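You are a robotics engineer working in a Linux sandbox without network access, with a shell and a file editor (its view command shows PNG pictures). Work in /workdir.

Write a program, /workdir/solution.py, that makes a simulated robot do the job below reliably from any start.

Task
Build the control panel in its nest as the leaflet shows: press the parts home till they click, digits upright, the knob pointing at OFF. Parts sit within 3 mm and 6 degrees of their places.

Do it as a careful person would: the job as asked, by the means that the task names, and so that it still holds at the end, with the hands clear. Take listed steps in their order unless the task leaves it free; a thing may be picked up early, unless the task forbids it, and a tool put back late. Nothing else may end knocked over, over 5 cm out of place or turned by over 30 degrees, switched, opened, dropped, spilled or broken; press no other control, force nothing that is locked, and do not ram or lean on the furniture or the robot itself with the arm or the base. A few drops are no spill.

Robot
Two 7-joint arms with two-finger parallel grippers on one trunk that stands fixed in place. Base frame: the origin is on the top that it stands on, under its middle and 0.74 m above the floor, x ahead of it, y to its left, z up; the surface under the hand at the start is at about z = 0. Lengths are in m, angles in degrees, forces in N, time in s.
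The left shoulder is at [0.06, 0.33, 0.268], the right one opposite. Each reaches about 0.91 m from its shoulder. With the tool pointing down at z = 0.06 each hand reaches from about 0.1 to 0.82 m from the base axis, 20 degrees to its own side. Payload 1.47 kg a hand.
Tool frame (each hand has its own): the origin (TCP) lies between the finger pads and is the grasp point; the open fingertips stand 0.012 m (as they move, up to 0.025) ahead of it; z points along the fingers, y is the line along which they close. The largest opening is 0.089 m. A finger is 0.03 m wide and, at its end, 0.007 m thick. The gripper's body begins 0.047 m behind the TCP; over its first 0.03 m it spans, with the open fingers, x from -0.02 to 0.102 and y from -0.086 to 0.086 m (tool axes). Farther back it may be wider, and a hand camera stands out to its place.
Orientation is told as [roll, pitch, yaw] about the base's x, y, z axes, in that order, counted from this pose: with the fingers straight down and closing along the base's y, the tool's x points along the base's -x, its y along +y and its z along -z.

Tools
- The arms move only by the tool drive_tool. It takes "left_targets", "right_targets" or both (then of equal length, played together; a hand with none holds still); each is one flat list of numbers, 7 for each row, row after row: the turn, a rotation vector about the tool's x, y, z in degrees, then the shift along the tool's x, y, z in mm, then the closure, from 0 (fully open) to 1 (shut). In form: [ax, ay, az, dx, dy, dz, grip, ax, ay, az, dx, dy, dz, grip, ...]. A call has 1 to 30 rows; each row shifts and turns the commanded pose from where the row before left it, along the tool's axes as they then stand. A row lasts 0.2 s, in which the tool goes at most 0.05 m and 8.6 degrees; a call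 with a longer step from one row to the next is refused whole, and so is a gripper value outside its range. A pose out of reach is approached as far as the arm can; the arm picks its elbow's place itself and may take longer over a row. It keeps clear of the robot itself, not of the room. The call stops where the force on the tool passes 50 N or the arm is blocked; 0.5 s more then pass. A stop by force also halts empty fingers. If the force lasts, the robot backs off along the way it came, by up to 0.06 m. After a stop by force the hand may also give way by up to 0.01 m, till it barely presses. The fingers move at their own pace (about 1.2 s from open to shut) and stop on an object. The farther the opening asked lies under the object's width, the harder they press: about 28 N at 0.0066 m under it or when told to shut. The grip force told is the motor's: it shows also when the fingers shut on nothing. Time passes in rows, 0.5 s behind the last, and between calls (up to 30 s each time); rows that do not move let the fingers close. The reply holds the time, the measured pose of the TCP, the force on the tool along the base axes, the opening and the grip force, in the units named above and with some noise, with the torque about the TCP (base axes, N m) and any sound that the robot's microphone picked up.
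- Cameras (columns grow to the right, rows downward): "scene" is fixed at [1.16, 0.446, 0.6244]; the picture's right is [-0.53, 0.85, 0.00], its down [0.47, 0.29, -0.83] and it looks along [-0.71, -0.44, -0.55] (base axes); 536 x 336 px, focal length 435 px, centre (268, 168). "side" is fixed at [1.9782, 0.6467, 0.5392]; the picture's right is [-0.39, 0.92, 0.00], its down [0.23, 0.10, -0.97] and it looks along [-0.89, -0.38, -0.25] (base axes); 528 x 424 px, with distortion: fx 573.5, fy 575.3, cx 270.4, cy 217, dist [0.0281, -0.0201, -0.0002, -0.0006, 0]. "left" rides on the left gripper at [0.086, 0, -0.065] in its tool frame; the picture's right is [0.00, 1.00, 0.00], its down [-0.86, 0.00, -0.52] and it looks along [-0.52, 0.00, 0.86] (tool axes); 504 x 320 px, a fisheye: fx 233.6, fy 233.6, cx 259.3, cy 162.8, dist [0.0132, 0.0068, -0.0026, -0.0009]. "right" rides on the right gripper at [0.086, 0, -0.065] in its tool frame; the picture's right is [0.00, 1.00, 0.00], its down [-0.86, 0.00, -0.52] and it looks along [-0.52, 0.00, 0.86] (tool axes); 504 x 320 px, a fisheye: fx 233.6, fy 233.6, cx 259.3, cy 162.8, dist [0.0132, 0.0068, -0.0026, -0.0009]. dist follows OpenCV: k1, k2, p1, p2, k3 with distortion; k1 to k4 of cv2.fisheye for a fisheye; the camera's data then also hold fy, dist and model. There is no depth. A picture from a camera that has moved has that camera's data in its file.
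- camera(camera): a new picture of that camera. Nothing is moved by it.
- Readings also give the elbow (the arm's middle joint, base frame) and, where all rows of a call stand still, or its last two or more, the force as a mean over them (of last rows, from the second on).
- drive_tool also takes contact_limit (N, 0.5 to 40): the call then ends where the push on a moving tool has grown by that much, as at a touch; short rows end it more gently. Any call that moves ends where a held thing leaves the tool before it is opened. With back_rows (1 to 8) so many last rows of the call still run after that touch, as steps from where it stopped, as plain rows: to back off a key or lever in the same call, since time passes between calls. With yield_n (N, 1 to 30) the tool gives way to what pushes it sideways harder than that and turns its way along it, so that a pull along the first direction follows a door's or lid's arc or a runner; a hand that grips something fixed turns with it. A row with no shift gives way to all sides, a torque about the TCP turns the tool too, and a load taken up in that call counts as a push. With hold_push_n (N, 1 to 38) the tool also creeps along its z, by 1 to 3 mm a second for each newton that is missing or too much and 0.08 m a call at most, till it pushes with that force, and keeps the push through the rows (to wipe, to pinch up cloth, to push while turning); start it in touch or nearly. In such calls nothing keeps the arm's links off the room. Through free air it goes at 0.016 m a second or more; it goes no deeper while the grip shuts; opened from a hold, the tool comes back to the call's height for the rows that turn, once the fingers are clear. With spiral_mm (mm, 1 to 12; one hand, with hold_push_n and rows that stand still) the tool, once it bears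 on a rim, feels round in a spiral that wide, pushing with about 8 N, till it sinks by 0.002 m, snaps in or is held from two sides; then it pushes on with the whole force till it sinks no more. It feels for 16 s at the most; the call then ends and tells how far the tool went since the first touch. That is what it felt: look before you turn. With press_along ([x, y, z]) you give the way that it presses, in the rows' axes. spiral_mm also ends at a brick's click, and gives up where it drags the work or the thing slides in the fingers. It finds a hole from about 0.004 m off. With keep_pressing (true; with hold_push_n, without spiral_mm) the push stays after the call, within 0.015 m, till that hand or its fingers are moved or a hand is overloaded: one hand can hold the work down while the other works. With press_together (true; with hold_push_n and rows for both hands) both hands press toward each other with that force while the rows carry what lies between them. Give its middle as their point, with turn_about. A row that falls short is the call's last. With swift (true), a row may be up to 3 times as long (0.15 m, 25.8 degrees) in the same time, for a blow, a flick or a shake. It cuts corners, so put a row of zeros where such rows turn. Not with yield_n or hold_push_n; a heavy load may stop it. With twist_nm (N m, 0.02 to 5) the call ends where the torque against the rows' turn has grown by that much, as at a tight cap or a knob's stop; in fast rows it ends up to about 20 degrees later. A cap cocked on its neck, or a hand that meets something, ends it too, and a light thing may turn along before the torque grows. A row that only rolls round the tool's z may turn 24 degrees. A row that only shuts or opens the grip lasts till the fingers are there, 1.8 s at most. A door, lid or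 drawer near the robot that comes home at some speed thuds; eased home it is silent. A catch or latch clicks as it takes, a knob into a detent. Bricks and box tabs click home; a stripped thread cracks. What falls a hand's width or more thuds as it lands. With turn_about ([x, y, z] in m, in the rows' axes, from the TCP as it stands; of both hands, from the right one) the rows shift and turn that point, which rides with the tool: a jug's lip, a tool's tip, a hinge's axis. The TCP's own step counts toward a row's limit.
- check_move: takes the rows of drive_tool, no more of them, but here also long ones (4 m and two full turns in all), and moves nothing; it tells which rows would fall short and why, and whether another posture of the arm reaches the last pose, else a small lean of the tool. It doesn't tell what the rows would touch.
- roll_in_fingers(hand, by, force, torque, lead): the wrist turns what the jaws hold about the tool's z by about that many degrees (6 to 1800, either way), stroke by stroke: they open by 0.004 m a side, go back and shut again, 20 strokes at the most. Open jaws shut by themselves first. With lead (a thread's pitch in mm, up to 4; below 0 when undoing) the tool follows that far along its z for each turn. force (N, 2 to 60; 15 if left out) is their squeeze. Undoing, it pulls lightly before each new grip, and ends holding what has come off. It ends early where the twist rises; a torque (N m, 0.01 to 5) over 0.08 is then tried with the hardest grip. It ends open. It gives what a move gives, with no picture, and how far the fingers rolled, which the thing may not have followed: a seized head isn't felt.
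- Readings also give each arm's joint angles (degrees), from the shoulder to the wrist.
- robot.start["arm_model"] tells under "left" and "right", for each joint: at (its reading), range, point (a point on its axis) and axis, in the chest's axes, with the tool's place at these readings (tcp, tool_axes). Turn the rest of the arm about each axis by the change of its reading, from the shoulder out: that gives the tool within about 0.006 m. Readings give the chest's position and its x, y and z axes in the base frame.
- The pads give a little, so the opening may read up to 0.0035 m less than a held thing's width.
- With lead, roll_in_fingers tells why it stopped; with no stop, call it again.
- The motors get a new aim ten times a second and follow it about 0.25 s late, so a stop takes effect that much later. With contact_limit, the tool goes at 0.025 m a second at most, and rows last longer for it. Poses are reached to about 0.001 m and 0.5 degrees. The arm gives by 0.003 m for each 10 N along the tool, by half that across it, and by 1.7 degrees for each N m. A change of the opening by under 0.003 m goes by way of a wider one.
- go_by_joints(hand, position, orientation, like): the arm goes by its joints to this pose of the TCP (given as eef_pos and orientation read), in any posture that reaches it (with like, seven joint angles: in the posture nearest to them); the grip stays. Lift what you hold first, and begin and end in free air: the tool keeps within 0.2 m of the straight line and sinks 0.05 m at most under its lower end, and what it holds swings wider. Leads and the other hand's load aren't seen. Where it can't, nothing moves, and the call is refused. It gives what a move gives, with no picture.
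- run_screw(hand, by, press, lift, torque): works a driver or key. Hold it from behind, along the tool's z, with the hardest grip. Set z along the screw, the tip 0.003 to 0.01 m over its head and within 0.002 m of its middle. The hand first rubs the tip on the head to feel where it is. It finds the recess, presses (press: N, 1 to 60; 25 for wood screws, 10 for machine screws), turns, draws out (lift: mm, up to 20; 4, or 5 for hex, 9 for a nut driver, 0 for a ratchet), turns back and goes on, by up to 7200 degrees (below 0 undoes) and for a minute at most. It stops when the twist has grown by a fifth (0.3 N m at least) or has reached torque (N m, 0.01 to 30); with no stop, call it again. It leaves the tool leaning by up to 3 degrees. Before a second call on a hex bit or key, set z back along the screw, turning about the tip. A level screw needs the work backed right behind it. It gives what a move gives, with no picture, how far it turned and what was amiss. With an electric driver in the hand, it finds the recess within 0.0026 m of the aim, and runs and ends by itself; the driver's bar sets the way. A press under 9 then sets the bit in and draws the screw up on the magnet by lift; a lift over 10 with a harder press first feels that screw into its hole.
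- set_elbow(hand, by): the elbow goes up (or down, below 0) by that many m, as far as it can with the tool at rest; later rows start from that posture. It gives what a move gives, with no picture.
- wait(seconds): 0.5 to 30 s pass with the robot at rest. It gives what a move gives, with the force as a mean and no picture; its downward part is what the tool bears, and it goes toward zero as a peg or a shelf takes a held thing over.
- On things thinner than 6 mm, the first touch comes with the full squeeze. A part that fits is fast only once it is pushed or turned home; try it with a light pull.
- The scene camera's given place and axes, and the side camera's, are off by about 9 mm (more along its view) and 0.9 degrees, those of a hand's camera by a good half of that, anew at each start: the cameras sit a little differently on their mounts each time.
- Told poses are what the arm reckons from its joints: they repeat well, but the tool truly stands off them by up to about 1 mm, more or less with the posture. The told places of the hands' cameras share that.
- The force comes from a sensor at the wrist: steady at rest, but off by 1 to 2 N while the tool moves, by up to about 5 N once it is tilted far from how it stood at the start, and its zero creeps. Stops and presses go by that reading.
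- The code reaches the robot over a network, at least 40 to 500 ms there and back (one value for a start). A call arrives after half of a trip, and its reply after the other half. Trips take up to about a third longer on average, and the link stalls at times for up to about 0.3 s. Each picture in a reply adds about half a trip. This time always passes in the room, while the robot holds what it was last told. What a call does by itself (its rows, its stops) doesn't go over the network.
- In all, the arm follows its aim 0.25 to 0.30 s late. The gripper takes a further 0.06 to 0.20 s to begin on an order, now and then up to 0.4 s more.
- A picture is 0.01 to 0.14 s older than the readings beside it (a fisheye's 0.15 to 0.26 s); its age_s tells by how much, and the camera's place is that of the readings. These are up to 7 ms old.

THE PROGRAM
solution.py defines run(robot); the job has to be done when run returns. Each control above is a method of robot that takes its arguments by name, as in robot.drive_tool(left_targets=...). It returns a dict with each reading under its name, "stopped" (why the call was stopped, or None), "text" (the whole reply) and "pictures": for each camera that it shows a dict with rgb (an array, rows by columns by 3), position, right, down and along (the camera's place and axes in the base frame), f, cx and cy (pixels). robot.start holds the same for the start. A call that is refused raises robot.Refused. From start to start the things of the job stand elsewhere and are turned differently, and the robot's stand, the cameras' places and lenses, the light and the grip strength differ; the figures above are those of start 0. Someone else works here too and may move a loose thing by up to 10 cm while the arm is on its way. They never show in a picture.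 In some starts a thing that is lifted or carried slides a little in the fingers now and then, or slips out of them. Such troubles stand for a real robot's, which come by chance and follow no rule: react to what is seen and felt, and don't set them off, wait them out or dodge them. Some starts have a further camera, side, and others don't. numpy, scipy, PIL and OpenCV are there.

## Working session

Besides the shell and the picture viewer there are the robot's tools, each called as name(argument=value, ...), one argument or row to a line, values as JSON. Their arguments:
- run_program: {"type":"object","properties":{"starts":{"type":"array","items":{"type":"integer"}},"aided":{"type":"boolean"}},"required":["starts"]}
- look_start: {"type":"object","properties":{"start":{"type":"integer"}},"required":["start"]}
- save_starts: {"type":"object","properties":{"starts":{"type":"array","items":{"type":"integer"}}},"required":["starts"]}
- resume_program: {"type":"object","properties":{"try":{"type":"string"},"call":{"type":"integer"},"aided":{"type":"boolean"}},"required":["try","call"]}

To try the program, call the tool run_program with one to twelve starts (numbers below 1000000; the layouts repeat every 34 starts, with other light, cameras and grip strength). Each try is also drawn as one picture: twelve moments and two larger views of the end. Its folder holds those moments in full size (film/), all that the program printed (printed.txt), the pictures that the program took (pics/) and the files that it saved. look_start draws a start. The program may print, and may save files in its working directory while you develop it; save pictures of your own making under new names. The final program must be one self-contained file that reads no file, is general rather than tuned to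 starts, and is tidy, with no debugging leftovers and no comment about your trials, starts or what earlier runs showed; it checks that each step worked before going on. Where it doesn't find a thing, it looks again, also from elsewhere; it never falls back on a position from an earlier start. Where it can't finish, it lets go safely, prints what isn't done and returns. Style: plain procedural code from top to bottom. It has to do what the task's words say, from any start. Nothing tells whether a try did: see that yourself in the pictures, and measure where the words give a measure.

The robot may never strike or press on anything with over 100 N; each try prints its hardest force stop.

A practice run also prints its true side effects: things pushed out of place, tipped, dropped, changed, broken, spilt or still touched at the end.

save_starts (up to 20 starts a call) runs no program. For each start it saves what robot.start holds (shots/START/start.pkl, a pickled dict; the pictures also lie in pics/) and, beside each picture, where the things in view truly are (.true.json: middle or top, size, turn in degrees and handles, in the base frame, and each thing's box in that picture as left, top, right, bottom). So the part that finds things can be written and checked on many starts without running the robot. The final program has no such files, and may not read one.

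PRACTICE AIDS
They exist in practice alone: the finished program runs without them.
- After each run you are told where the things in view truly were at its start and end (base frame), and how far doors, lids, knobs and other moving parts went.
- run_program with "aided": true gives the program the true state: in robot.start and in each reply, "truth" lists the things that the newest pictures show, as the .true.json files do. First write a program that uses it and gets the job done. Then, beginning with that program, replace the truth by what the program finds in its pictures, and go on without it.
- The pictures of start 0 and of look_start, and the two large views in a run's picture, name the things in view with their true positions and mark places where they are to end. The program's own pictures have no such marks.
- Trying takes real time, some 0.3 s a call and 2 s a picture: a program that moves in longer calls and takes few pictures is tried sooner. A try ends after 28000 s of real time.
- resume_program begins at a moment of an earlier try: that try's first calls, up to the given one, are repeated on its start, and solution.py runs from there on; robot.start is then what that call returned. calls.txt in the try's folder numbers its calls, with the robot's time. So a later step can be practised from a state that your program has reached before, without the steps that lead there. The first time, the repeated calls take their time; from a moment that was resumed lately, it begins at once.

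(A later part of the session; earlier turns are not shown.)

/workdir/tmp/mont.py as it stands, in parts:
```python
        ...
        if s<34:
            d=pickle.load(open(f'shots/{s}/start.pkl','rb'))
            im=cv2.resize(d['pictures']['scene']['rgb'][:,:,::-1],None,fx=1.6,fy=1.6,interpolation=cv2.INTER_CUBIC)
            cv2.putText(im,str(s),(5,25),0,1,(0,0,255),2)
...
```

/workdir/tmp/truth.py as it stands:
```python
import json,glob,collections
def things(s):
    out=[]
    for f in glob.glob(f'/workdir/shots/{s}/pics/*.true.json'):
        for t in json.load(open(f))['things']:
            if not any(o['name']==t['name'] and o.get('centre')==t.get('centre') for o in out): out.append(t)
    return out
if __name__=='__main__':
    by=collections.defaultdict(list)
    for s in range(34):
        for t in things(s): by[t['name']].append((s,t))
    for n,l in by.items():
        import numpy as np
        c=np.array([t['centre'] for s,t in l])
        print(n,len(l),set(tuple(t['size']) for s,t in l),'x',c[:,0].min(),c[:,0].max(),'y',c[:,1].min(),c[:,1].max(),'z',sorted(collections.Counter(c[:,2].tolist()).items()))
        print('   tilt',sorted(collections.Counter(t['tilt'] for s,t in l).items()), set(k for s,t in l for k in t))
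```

View /workdir/tmp/m0.jpg

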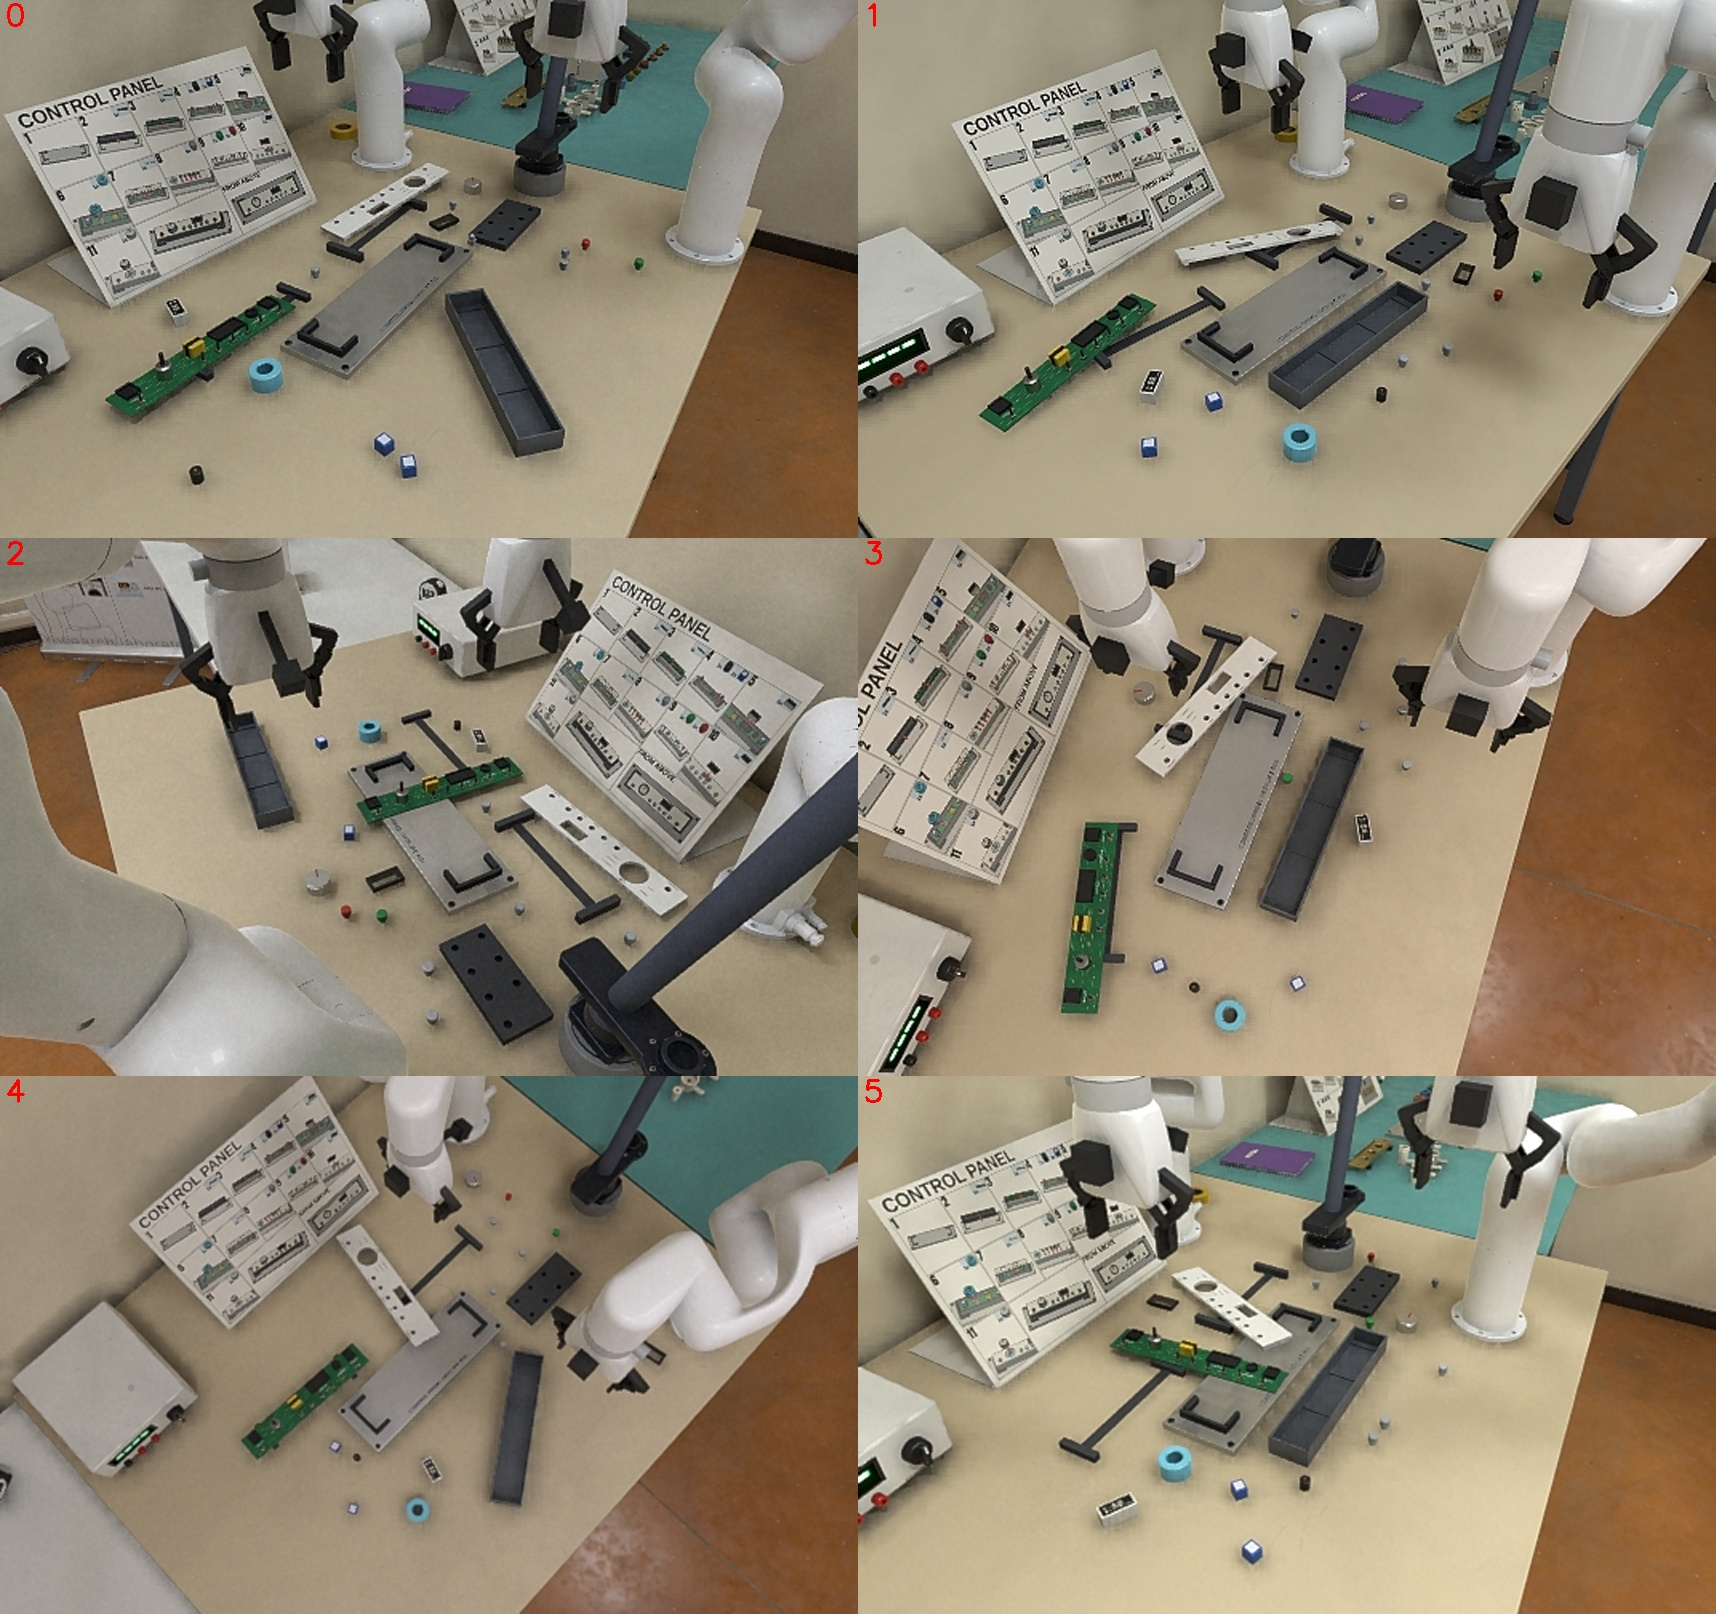

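```bash
cd /workdir; cat > tmp/ortho.py <<'E'
import pickle, cv2, numpy as np, sys
sys.path.insert(0,'tmp')
from truth import things
def project(p,P):
    d=P-p['position']; x=d@p['right']; y=d@p['down']; z=d@p['along']
    a=x/z;b=y/z
    if p.get('model')=='radial':
        k1,k2,p1,p2,k3=p['dist']; r2=a*a+b*b; s=1+k1*r2+k2*r2*r2
        a,b=a*s,b*s
    return p['cx']+p['f']*a,p['cy']+p.get('fy',p['f'])*b
ims=[]
res=0.0025
X,Y=np.meshgrid(np.arange(-0.1,1.0,res),np.arange(0.52,-0.48,-res))
for s in range(34):
    d=pickle.load(open(f'shots/{s}/start.pkl','rb'))
    p=d['pictures']['scene']
    u,v=project(p,np.dstack([X,Y,0*X+0.005]))
    im=cv2.remap(p['rgb'][:,:,::-1],u.astype('f4'),v.astype('f4'),cv2.INTER_CUBIC)
    cv2.putText(im,str(s),(5,25),0,1,(0,0,255),2)
    ims.append(im)
    print(s,list(d['pictures']),p['position'],p['rgb'].shape,p['f'],p.get('model'),d['pictures']['left']['rgb'].shape,d['pictures']['left']['f'],d['pictures']['left'].get('model'),d['left_eef_pos'],d['left_orientation'],d['right_eef_pos'],d['right_orientation'])
ims+= [ims[0]*0]*2
for k in range(3):
    cv2.imwrite(f'tmp/o{k}.jpg',np.vstack([np.hstack(ims[k*12+i:k*12+i+4]) for i in (0,4,8)]))
E
python3 tmp/ortho.py
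```

```text
0 ['scene', 'right', 'left', 'side'] [1.16   0.446  0.6244] (336, 536, 3) 435.2 None (320, 504, 3) 233.6 fisheye [0.3557, 0.1644, 0.3268] [-0.1, 0.1, 0.1] [0.4166, -0.2017, 0.3157] [0.0, -0.1, 0.0]
1 ['scene', 'right', 'left', 'side'] [1.1168 0.5277 0.6738] (336, 536, 3) 444.3 None (320, 504, 3) 233.6 fisheye [0.4998, 0.3289, 0.2672] [0.0, 0.0, -0.1] [0.4391, -0.1454, 0.2843] [0.0, 0.1, -0.1]
2 ['scene', 'right', 'left', 'side'] [-0.2278  0.3602  0.7067] (336, 536, 3) 396.1 None (320, 504, 3) 233.6 fisheye [0.414, 0.2069, 0.287] [0.0, 0.0, 0.0] [0.3763, -0.1079, 0.2949] [0.0, 0.0, 0.0]
3 ['scene', 'right', 'left', 'side'] [0.8206 0.1841 1.0336] (336, 536, 3) 447.7 None (320, 504, 3) 233.6 fisheye [0.4005, 0.2328, 0.3066] [0.0, -0.1, -0.2] [0.4337, -0.1611, 0.2528] [0.0, 0.0, 0.0]
4 ['scene', 'right', 'left', 'side'] [0.7469 0.2827 1.3967] (336, 536, 3) 461.6 None (320, 504, 3) 233.6 fisheye [0.392, 0.2457, 0.3361] [0.0, -0.1, -0.1] [0.3683, -0.1326, 0.3299] [0.0, -0.1, 0.0]
5 ['scene', 'right', 'left', 'side'] [1.0719 0.4499 0.6493] (336, 536, 3) 422.8 None (320, 504, 3) 233.6 fisheye [0.3482, 0.3058, 0.3519] [-0.1, 0.0, 0.2] [0.542, -0.014, 0.2944] [0.1, 0.0, 0.0]
6 ['scene', 'right', 'left', 'side'] [0.9905 0.6855 0.6183] (336, 536, 3) 403.1 None (320, 504, 3) 233.6 fisheye [0.4027, 0.2291, 0.3345] [0.0, -0.2, -0.1] [0.3648, -0.141, 0.348] [0.0, 0.1, -0.1]
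7 ['scene', 'right', 'left', 'side'] [0.9803 0.62   0.665 ] (336, 536, 3) 445.9 None (320, 504, 3) 233.6 fisheye [0.3731, 0.119, 0.3514] [0.0, 0.0, 0.1] [0.4211, -0.1924, 0.2984] [0.0, 0.0, -0.1]
8 ['scene', 'right', 'left', 'side'] [0.9546 0.5447 0.7761] (336, 536, 3) 457.0 None (320, 504, 3) 233.6 fisheye [0.3688, 0.2802, 0.3519] [0.0, 0.0, 0.1] [0.4406, -0.1437, 0.2694] [0.0, -0.1, 0.0]
9 ['scene', 'right', 'left', 'side'] [0.8276 0.1273 1.0402] (336, 536, 3) 369.5 None (320, 504, 3) 233.6 fisheye [0.3773, 0.1043, 0.3371] [0.0, 0.0, 0.0] [0.4271, -0.1786, 0.2772] [0.0, 0.0, 0.0]
10 ['scene', 'right', 'left', 'side'] [1.1011 0.6029 0.4864] (336, 536, 3) 461.6 None (320, 504, 3) 233.6 fisheye [0.3809, 0.0918, 0.3466] [0.0, 0.0, 0.0] [0.4433, -0.3507, 0.3044] [0.0, 0.0, 0.1]
11 ['scene', 'right', 'left', 'side'] [1.1173 0.4574 0.7679] (336, 536, 3) 461.1 None (320, 504, 3) 233.6 fisheye [0.3772, 0.268, 0.3211] [0.0, 0.0, 0.0] [0.4544, -0.084, 0.2412] [-0.1, 0.1, 0.1]
12 ['scene', 'right', 'left', 'side'] [1.1112 0.0632 0.7968] (336, 536, 3) 390.1 None (320, 504, 3) 233.6 fisheye [0.3795, 0.2657, 0.3032] [0.0, 0.0, 0.0] [0.384, -0.075, 0.2955] [-0.1, -0.1, 0.1]
13 ['scene', 'right', 'left', 'side'] [1.0288 0.6848 0.4715] (336, 536, 3) 461.4 None (320, 504, 3) 233.6 fisheye [0.4471, 0.2258, 0.2494] [0.0, 0.0, 0.0] [0.3789, -0.097, 0.3309] [0.0, 0.0, 0.0]
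14 ['scene', 'right', 'left', 'side'] [1.1517 0.5005 0.6599] (336, 536, 3) 454.5 None (320, 504, 3) 233.6 fisheye [0.4151, 0.2053, 0.2505] [-0.1, -0.1, 0.0] [0.3832, -0.0806, 0.3095] [0.0, 0.0, 0.0]
15 ['scene', 'right', 'left', 'side'] [0.8111 0.1838 1.0369] (336, 536, 3) 436.7 None (320, 504, 3) 233.6 fisheye [0.387, 0.2529, 0.3351] [0.0, -0.1, 0.0] [0.3818, -0.09, 0.3076] [0.1, -0.1, -0.1]
16 ['scene', 'right', 'left', 'side'] [ 0.1123 -0.8084  0.4848] (336, 536, 3) 446.3 None (320, 504, 3) 233.6 fisheye [0.4015, 0.2301, 0.2764] [-0.1, -0.1, -0.1] [0.3682, -0.1335, 0.3199] [0.0, 0.0, 0.0]
17 ['scene', 'right', 'left', 'side'] [1.246  0.4658 1.1941] (336, 536, 3) 451.7 None (320, 504, 3) 233.6 fisheye [0.3964, 0.3042, 0.2935] [0.0, 0.0, 0.0] [0.387, -0.0615, 0.3246] [0.0, 0.0, 0.0]
18 ['scene', 'right', 'left', 'side'] [1.0792 0.6404 0.4027] (336, 536, 3) 461.6 None (320, 504, 3) 233.6 fisheye [0.4312, 0.1678, 0.2489] [0.0, 0.0, 0.0] [0.3721, -0.1224, 0.3097] [0.0, 0.0, 0.0]
19 ['scene', 'right', 'left', 'side'] [1.1241 0.4364 0.8075] (336, 536, 3) 423.6 None (320, 504, 3) 233.6 fisheye [0.4754, 0.3243, 0.2608] [0.0, 0.0, -0.1] [0.384, -0.0766, 0.3505] [0.0, 0.0, 0.0]
20 ['scene', 'right', 'left', 'side'] [1.0478 0.607  0.6837] (336, 536, 3) 461.6 None (320, 504, 3) 233.6 fisheye [0.3331, 0.2064, 0.3521] [0.0, 0.0, 0.0] [0.4542, -0.0888, 0.2553] [0.0, 0.0, 0.0]
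21 ['scene', 'right', 'left', 'side'] [-0.411   0.2766  0.7095] (336, 536, 3) 427.9 None (320, 504, 3) 233.6 fisheye [0.3528, 0.3005, 0.3344] [-0.2, -0.1, 0.1] [0.388, -0.0533, 0.3355] [0.0, 0.0, 0.0]
22 ['scene', 'right', 'left', 'side'] [0.7369 0.1024 1.0616] (336, 536, 3) 386.1 None (320, 504, 3) 233.6 fisheye [0.439, 0.2453, 0.2716] [0.0, 0.0, 0.1] [0.3724, -0.1209, 0.3477] [0.0, 0.0, 0.0]
23 ['scene', 'right', 'left', 'side'] [1.3018 0.458  0.5086] (336, 536, 3) 450.1 None (320, 504, 3) 233.6 fisheye [0.3332, 0.2057, 0.3475] [0.0, 0.0, 0.0] [0.3749, -0.1139, 0.3455] [0.0, 0.0, -0.1]
24 ['scene', 'right', 'left', 'side'] [1.0442 0.5473 0.647 ] (336, 536, 3) 431.3 None (320, 504, 3) 233.6 fisheye [0.3855, 0.2556, 0.3005] [0.0, -0.3, 0.0] [0.453, -0.0945, 0.2648] [0.1, 0.0, 0.0]
25 ['scene', 'right', 'left', 'side'] [0.5191 0.1177 1.1207] (336, 536, 3) 410.3 None (320, 504, 3) 233.6 fisheye [0.4475, 0.2153, 0.2714] [0.0, 0.0, -0.1] [0.368, -0.1333, 0.3344] [-0.1, 0.0, 0.0]
26 ['scene', 'right', 'left', 'side'] [ 0.4631 -0.7492  0.6276] (336, 536, 3) 383.0 None (320, 504, 3) 233.6 fisheye [0.4494, 0.2883, 0.2656] [0.0, 0.0, 0.0] [0.3671, -0.1357, 0.3408] [0.0, 0.0, 0.0]
27 ['scene', 'right', 'left', 'side'] [1.2688 0.3766 0.4954] (336, 536, 3) 425.8 None (320, 504, 3) 233.6 fisheye [0.3721, 0.1222, 0.344] [-0.1, -0.1, 0.0] [0.4616, -0.3205, 0.26] [-0.1, 0.0, 0.1]
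28 ['scene', 'right', 'left', 'side'] [-0.264   0.1794  0.6226] (336, 536, 3) 369.8 None (320, 504, 3) 233.6 fisheye [0.3547, 0.1655, 0.3243] [0.1, 0.0, 0.0] [0.364, -0.144, 0.3149] [0.0, 0.0, 0.0]
29 ['scene', 'right', 'left', 'side'] [0.9241 0.5012 0.8528] (336, 536, 3) 461.6 None (320, 504, 3) 233.6 fisheye [0.3595, 0.1556, 0.3393] [-0.1, 0.0, 0.0] [0.4406, -0.1414, 0.282] [0.0, 0.0, 0.0]
30 ['scene', 'right', 'left', 'side'] [-0.2903  0.3636  0.6467] (336, 536, 3) 426.3 None (320, 504, 3) 233.6 fisheye [0.4545, 0.1972, 0.2773] [0.0, 0.0, 0.1] [0.4239, -0.1862, 0.269] [0.1, 0.0, -0.1]
31 ['scene', 'right', 'left', 'side'] [0.6971 0.1405 1.08  ] (336, 536, 3) 433.1 None (320, 504, 3) 233.6 fisheye [0.4025, 0.2286, 0.29] [0.0, 0.0, 0.0] [0.3752, -0.1122, 0.3101] [0.0, 0.0, 0.0]
32 ['scene', 'right', 'left', 'side'] [1.079  0.5762 0.7226] (336, 536, 3) 391.4 None (320, 504, 3) 233.6 fisheye [0.4168, 0.2011, 0.2753] [0.0, 0.0, -0.1] [0.3594, -0.1566, 0.3387] [0.0, 0.0, 0.0]
33 ['scene', 'right', 'left', 'side'] [1.0726 0.3527 0.7482] (336, 536, 3) 382.2 None (320, 504, 3) 233.6 fisheye [0.4275, 0.3203, 0.2991] [0.0, 0.0, 0.0] [0.4478, -0.1174, 0.2631] [0.0, 0.0, 0.0]
```

View /workdir/tmp/o0.jpg

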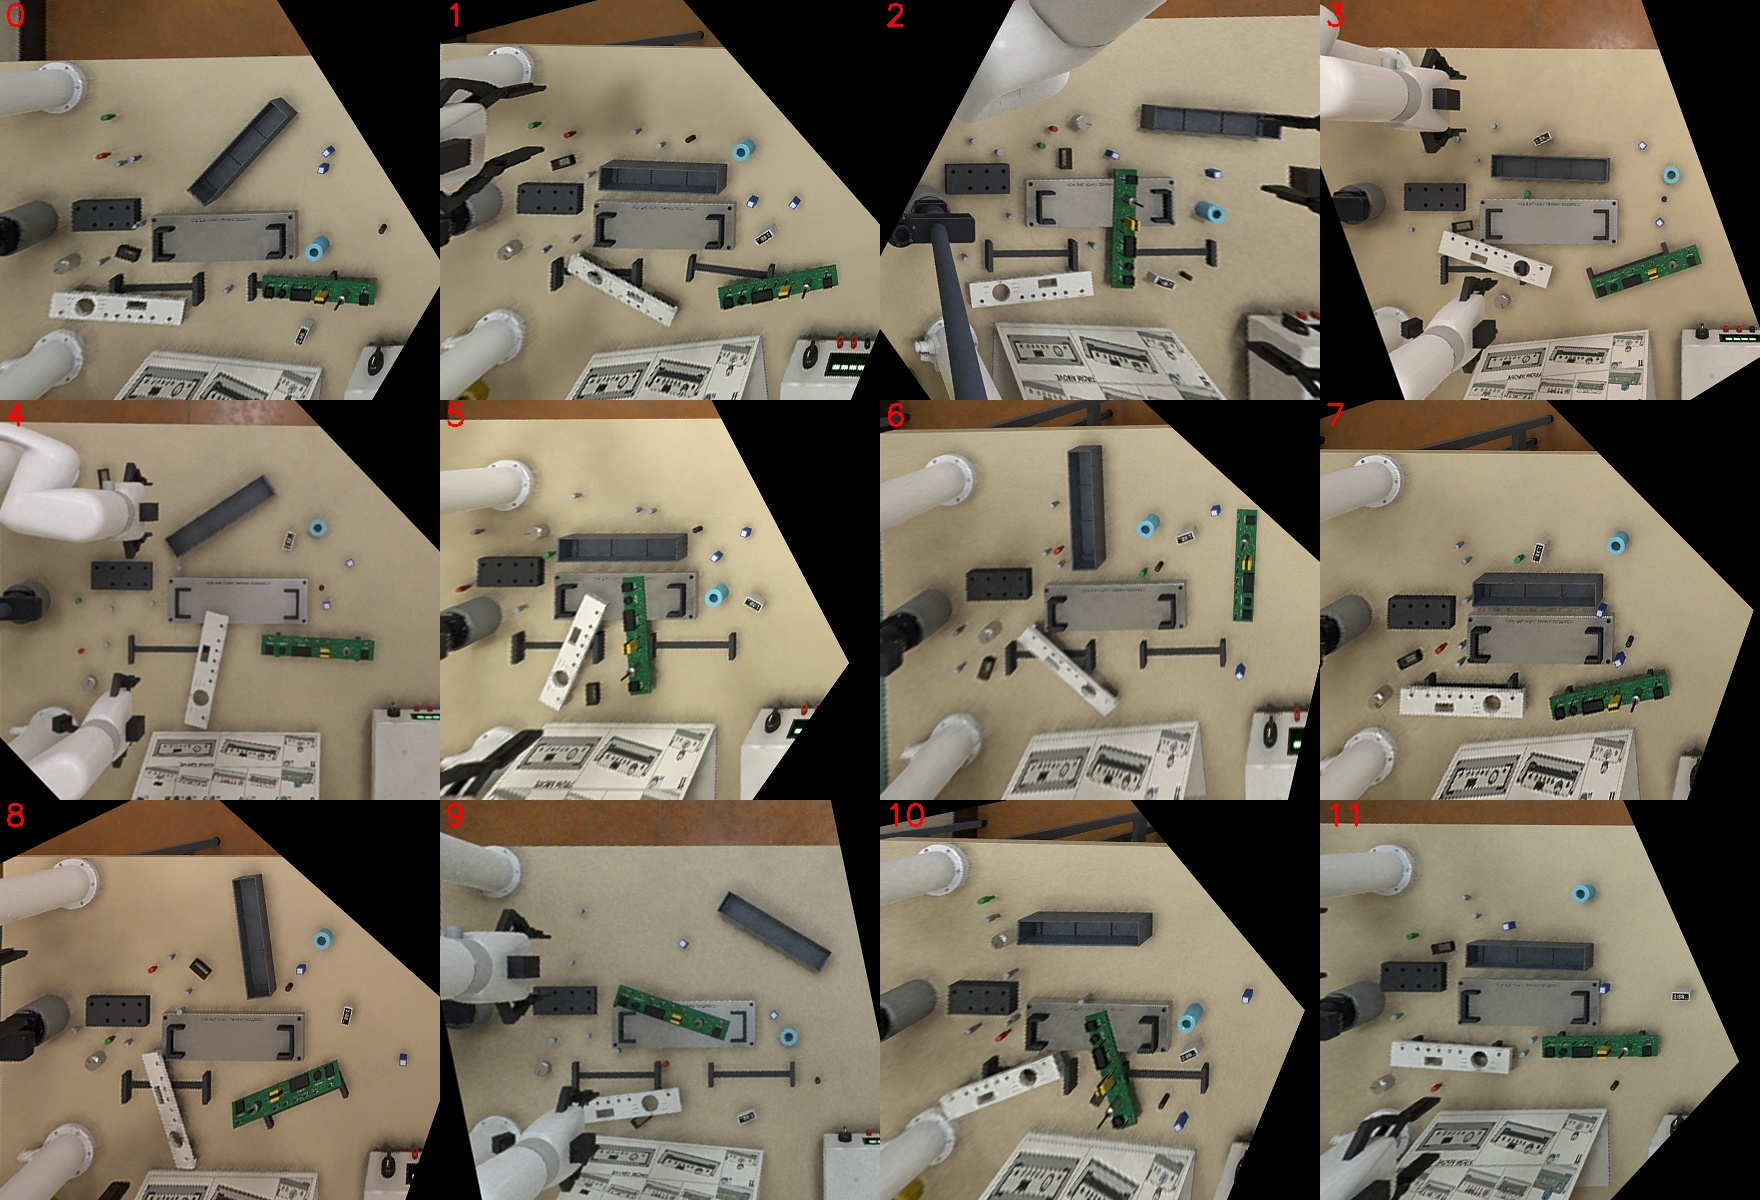

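View /workdir/tmp/o1.jpg

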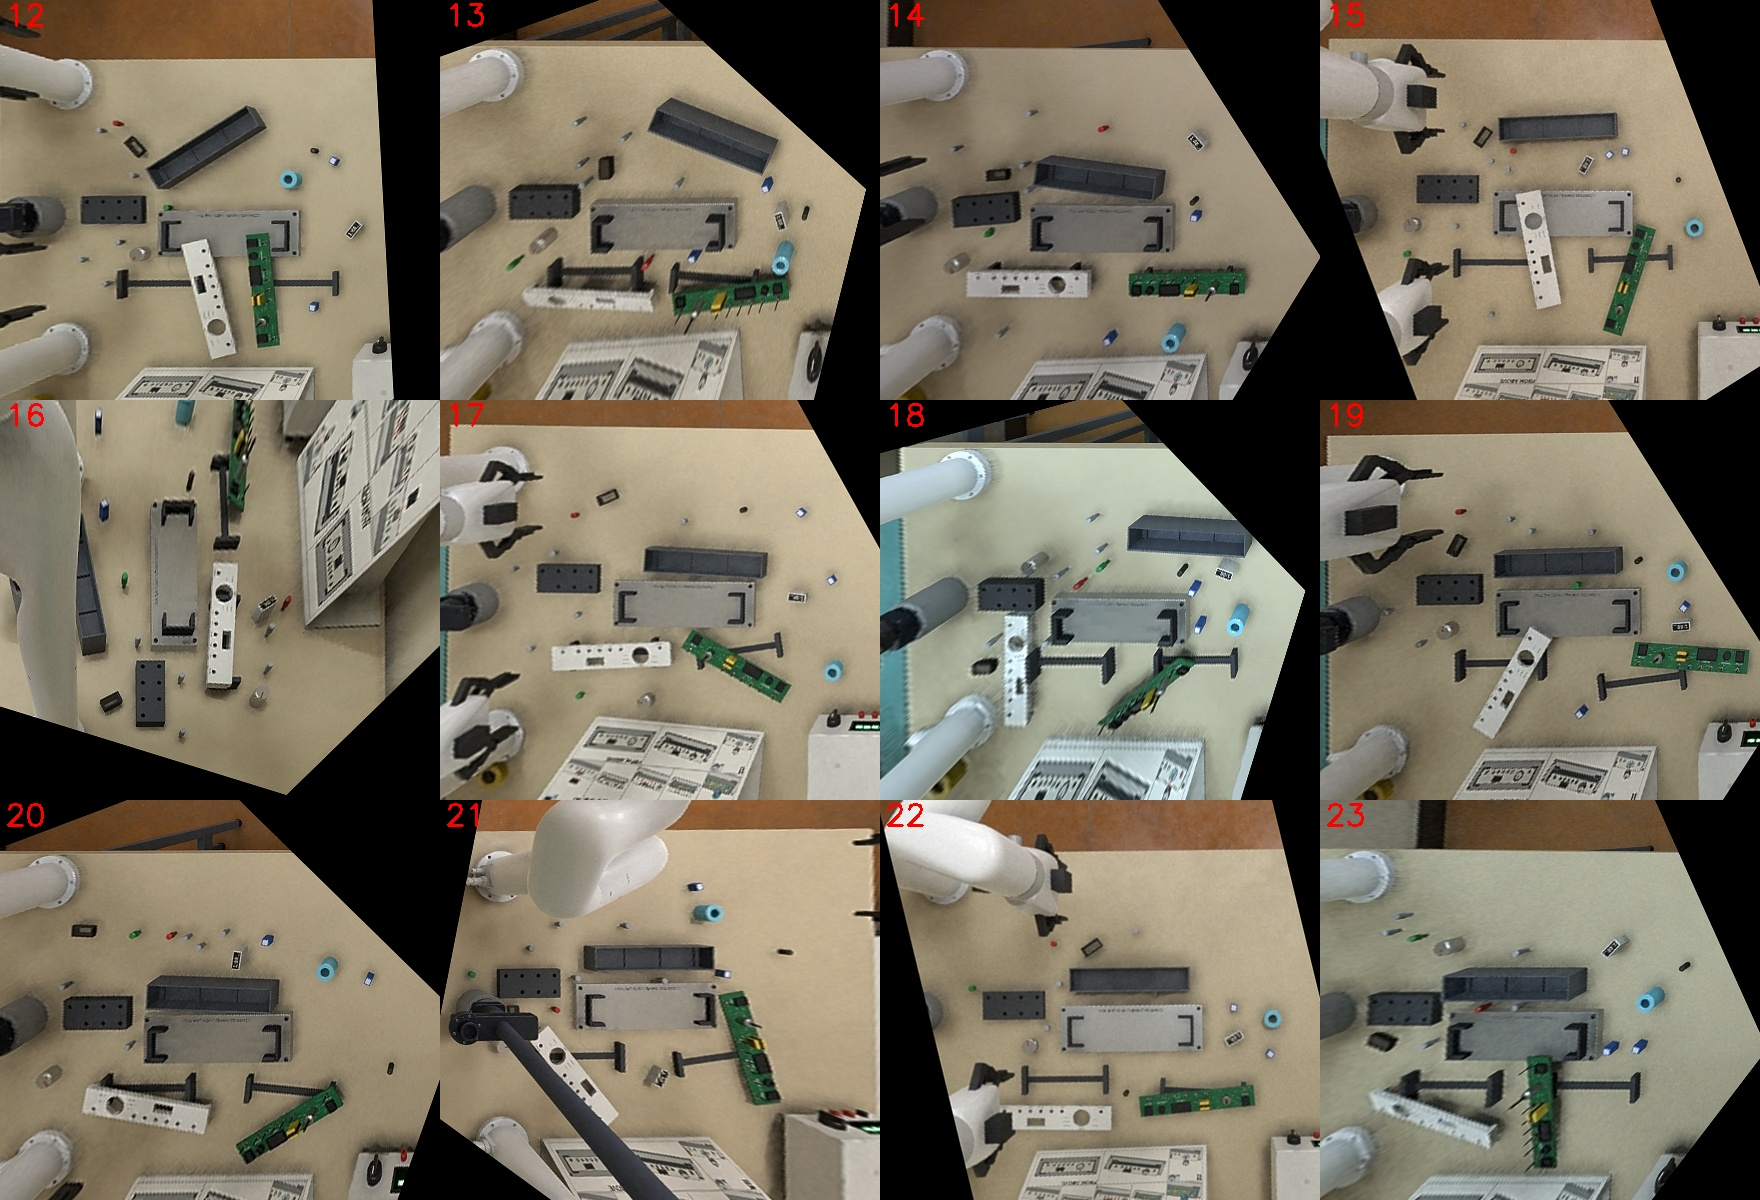

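View /workdir/tmp/o2.jpg

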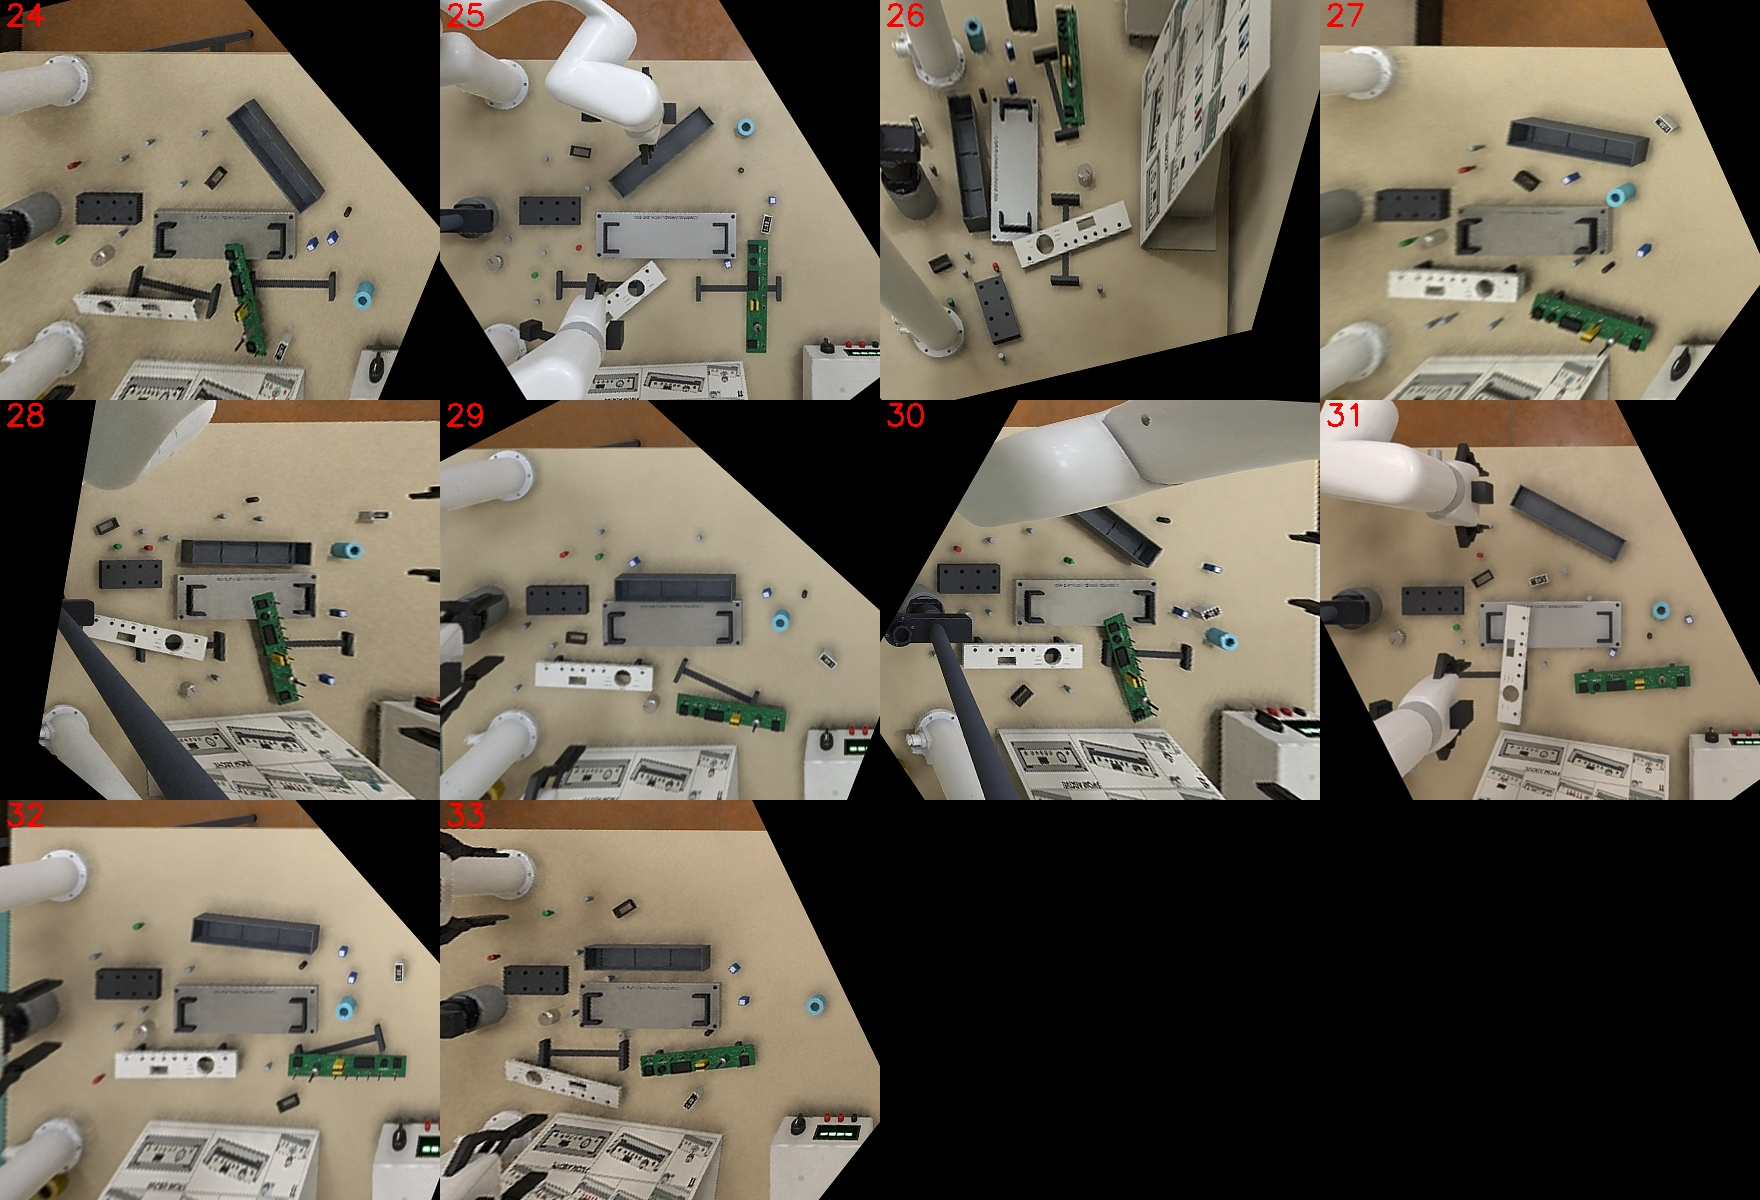

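```bash
cd /workdir; mkdir -p src; cat > src/explore_base.py <<'E'
import time, pickle
import numpy as np, cv2
from scipy.spatial.transform import Rotation as Rot
DOWN=np.diag([-1.,1.,-1.])
S={}
def rot(axis,deg): return Rot.from_euler(axis,deg,degrees=True).as_matrix()
def note(r):
    for k,v in r.items():
        if k not in('pictures',): S[k]=v
    return r
def pose(h): return np.array(S[h+'_eef_pos']), rot('xyz',S[h+'_orientation'])@DOWN
def rows_to(p0,R0,p1,R1,g,step=0.045,ang=8.0):
    rv=Rot.from_matrix(R0.T@R1).as_rotvec()
    n=int(max(1,np.ceil(np.linalg.norm(p1-p0)/step),np.ceil(np.degrees(np.linalg.norm(rv))/ang)))
    rows=[]
    for i in range(n):
        Ri=R0@Rot.from_rotvec(rv*i/n).as_matrix()
        rows.append([*np.degrees(rv/n),*(Ri.T@(p1-p0)/n*1000),g])
    return rows
def drive(robot,h,rows,**kw):
    for i in range(0,len(rows),30):
        r=note(robot.drive_tool(**{h+'_targets':[float(x) for row in rows[i:i+30] for x in row]},**kw))
        if r['stopped']: print('STOP',r['stopped']); break
    return r
def move(robot,h,p,R,g=0,step=0.045,**kw):
    return drive(robot,h,rows_to(*pose(h),np.array(p,float),R,g,step),**kw)
PICS=[]
def snap(robot,c,tag=''):
    r=note(robot.camera(camera=c)); p=dict(r['pictures'][c]); p['tag']=tag; p['cam']=c
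    if c in('left','right'): p['tool']=pose(c); p['width']=S[c+'_width']
    p['truth']=r.get('truth')
    PICS.append(p); return r
CAMP=np.array([0.086,0,-0.065]); CAMA=np.array([-0.517,0,0.856])
def view(robot,h,pt,dist,R,g=0,tag=''):
    move(robot,h,np.array(pt)-R@(CAMP+CAMA*dist),R,g); return snap(robot,h,tag)
def dump(): pickle.dump(PICS,open('pics.pkl','wb'))
E
cat src/explore_base.py > solution.py; cat >> solution.py <<'E'
def run(robot):
    import os,sys
    note(robot.start)
    t=time.time()
    r=move(robot,'right',[0.45,-0.2,0.25],DOWN)
    print(time.time()-t); print(r['text']); print({k:v for k,v in r.items() if k not in('text','pictures','truth')}, list(r['pictures']))
    t=time.time()
    r=snap(robot,'right'); print(time.time()-t); print(r['text'],list(r)); print(r.get('truth'))
    r=robot.check_move(right_targets=[0,0,170,0,0,0,0, 0,0,170,0,0,0,0]); print(r)
    r=robot.check_move(right_targets=[0,0,-170,0,0,0,0, 0,0,-170,0,0,0,0]); print(r)
    r=robot.check_move(right_targets=[0,0,0,-460,0,240,0]); print(r)
    R=rot('z',-90)@rot('y',-25)@DOWN
    for z,y in ((0.2,-0.53),(0.1,-0.46)):
        for x in (0.34,0.43,0.52,0.61):
            r=view(robot,'right',[x,y,z],0.17,R,tag='leaf'); print(S['right_eef_pos'],S['right_orientation'],S['right_joint angles'],S['time'])
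    move(robot,'right',[0.5,-0.25,0.2],R)
    R=rot('z',-90)@DOWN
    for pt in ([0.6,-0.17,0.02],[0.7,-0.17,0.02],[0.78,-0.17,0.02],[0.665,-0.277,0.01],[0.3,-0.21,0.02],[0.18,-0.2,0.02]):
        r=view(robot,'right',pt,0.17,R,tag='part'); print(S['right_eef_pos'],S['right_orientation'],S['right_joint angles'],S['time'])
    dump()
E
```

```text
(no output)
```

run_program(
  starts=[0],
  aided=true,
)

```text
start 0: the program ran to its end; ended at 36 s after 34 calls; force stops 0; side effects: none; picture: runs/003_start0/film.png
truly, at the start (base frame, m): panel housing middle [0.525, 0.169, 0.015], turned 46.0 degrees; circuit board middle [0.699, -0.175, 0.031], turned 177.0 degrees; light ring middle [0.701, -0.074, 0.013], turned -120.0 degrees; relay middle [0.727, 0.159, 0.009], turned -49.0 degrees; relay middle [0.714, 0.117, 0.009], turned -13.0 degrees; display module middle [0.665, -0.277, 0.01], turned 65.0 degrees; buzzer middle [0.858, -0.034, 0.009], turned 8.0 degrees; fascia middle [0.226, -0.201, 0.015], turned -9.0 degrees; red power button middle [0.176, 0.162, 0.009], turned 9.0 degrees; grey option button middle [0.478, -0.172, 0.009], turned 160.0 degrees; grey option button middle [0.253, 0.153, 0.009], turned -36.0 degrees; grey option button middle [0.218, 0.142, 0.009], turned 53.0 degrees; grey option button middle [0.173, -0.096, 0.009], turned 173.0 degrees; grey option button middle [0.261, -0.009, 0.009], turned 101.0 degrees; green start button middle [0.188, 0.256, 0.009], turned -148.0 degrees; display window middle [0.231, -0.08, 0.006], turned 161.0 degrees
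truly, at the end (base frame, m): panel housing middle [0.525, 0.169, 0.015], turned 46.0 degrees; circuit board middle [0.699, -0.175, 0.031], turned 177.0 degrees; light ring middle [0.701, -0.074, 0.013], turned -120.0 degrees; relay middle [0.727, 0.159, 0.009], turned -49.0 degrees; relay middle [0.714, 0.117, 0.009], turned -13.0 degrees; display module middle [0.665, -0.277, 0.01], turned 65.0 degrees; buzzer middle [0.858, -0.034, 0.009], turned 8.0 degrees; fascia middle [0.226, -0.201, 0.015], turned -9.0 degrees; red power button middle [0.176, 0.162, 0.009], turned 9.0 degrees; grey option button middle [0.478, -0.172, 0.009], turned 160.0 degrees; grey option button middle [0.253, 0.153, 0.009], turned -36.0 degrees; grey option button middle [0.218, 0.142, 0.009], turned 53.0 degrees; grey option button middle [0.173, -0.096, 0.009], turned 173.0 degrees; grey option button middle [0.261, -0.009, 0.009], turned 101.0 degrees; green start button middle [0.188, 0.256, 0.009], turned -148.0 degrees; display window middle [0.231, -0.08, 0.006], turned 161.0 degrees
, -0.172, 0.009], 'size': [0.014, 0.014, 0.018], 'yaw': 160.0, 'tilt': 0, 'foot_top_z': [0.0, 0.018]}, {'name': 'grey option button', 'centre': [0.253, 0.153, 0.009], 'size': [0.014, 0.014, 0.018], 'yaw': -36.0, 'tilt': 0, 'foot_top_z': [0.0, 0.018]}, {'name': 'grey option button', 'centre': [0.218, 0.142, 0.009], 'size': [0.014, 0.014, 0.018], 'yaw': 53.0, 'tilt': 0, 'foot_top_z': [0.0, 0.018]}, {'name': 'grey option button', 'centre': [0.173, -0.096, 0.009], 'size': [0.014, 0.014, 0.018], 'yaw': 173.0, 'tilt': 0, 'foot_top_z': [0.0, 0.018]}, {'name': 'grey option button', 'centre': [0.261, -0.009, 0.009], 'size': [0.014, 0.014, 0.018], 'yaw': 101.0, 'tilt': 180, 'foot_top_z': [0.0, 0.018]}, {'name':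 'green start button', 'centre': [0.188, 0.256, 0.009], 'size': [0.015, 0.015, 0.018], 'yaw': -148.0, 'tilt': 0, 'foot_top_z': [0.0, 0.018]}, {'name': 'display window', 'centre': [0.231, -0.08, 0.006], 'size': [0.05, 0.026, 0.011], 'yaw': 161.0, 'tilt': 0, 'foot_top_z': [0.0, 0.011]}], 'pictures': {}}
[0.3404, -0.4939, 0.2725] [0.1, -24.7, -90.2] [31.5, -46.9, -33.5, 143.6, -48.4, 85.0, -74.5] 4.8
[0.4296, -0.4945, 0.2713] [-0.2, -25.4, -89.8] [39.1, -26.4, -42.5, 130.6, -44.7, 75.1, -76.2] 6.9
[0.5197, -0.4939, 0.273] [0.1, -25.1, -90.0] [46.2, -3.1, -54.3, 115.0, -30.1, 66.1, -85.9] 8.4
[0.6098, -0.4933, 0.2716] [0.0, -24.8, -90.1] [34.9, 22.2, -51.1, 94.6, -7.7, 65.4, -100.2] 10.1
[0.3414, -0.4242, 0.1717] [0.1, -25.0, -90.0] [39.9, -41.1, -37.7, 156.1, -51.1, 73.3, -57.2] 13.2
[0.4286, -0.4246, 0.1721] [0.1, -25.0, -90.0] [47.7, -19.5, -47.0, 141.6, -45.4, 62.3, -61.8] 15.3
[0.5204, -0.4249, 0.1722] [0.0, -25.0, -90.0] [50.1, 5.9, -52.8, 125.1, -25.7, 53.1, -76.6] 16.8
[0.6101, -0.4241, 0.172] [-0.1, -25.0, -90.0] [40.3, 26.9, -47.8, 104.8, -6.5, 54.9, -90.3] 18.1
[0.6004, -0.1683, 0.1013] [0.0, 0.3, -90.0] [45.4, 30.2, -33.2, 103.3, 20.7, 52.5, -87.0] 23.1
[0.6997, -0.1682, 0.0997] [0.0, -0.3, -90.1] [32.4, 48.7, -28.3, 71.8, 22.8, 65.0, -87.2] 24.8
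[0.761, -0.1675, 0.1] [-0.1, 0.2, -89.9] [17.9, 72.9, -23.3, 24.5, 22.6, 84.5, -81.7] 27.1
[0.6657, -0.2746, 0.0911] [-0.1, -0.2, -90.0] [34.8, 41.6, -38.2, 90.2, 28.6, 58.4, -101.7] 29.8
[0.2999, -0.2091, 0.0985] [0.3, -0.2, -90.0] [55.2, -32.1, -32.4, 166.0, -24.4, 44.5, -45.1] 32.5
STOP stopped in row 3 (right hand): the arm was blocked (forearm on something outside); the commanded pose is now the measured one
[0.2402, -0.2044, 0.1006] [0.6, -0.9, -90.1] [51.0, -45.2, -19.7, 174.6, -19.4, 50.7, -40.4] 35.4
```

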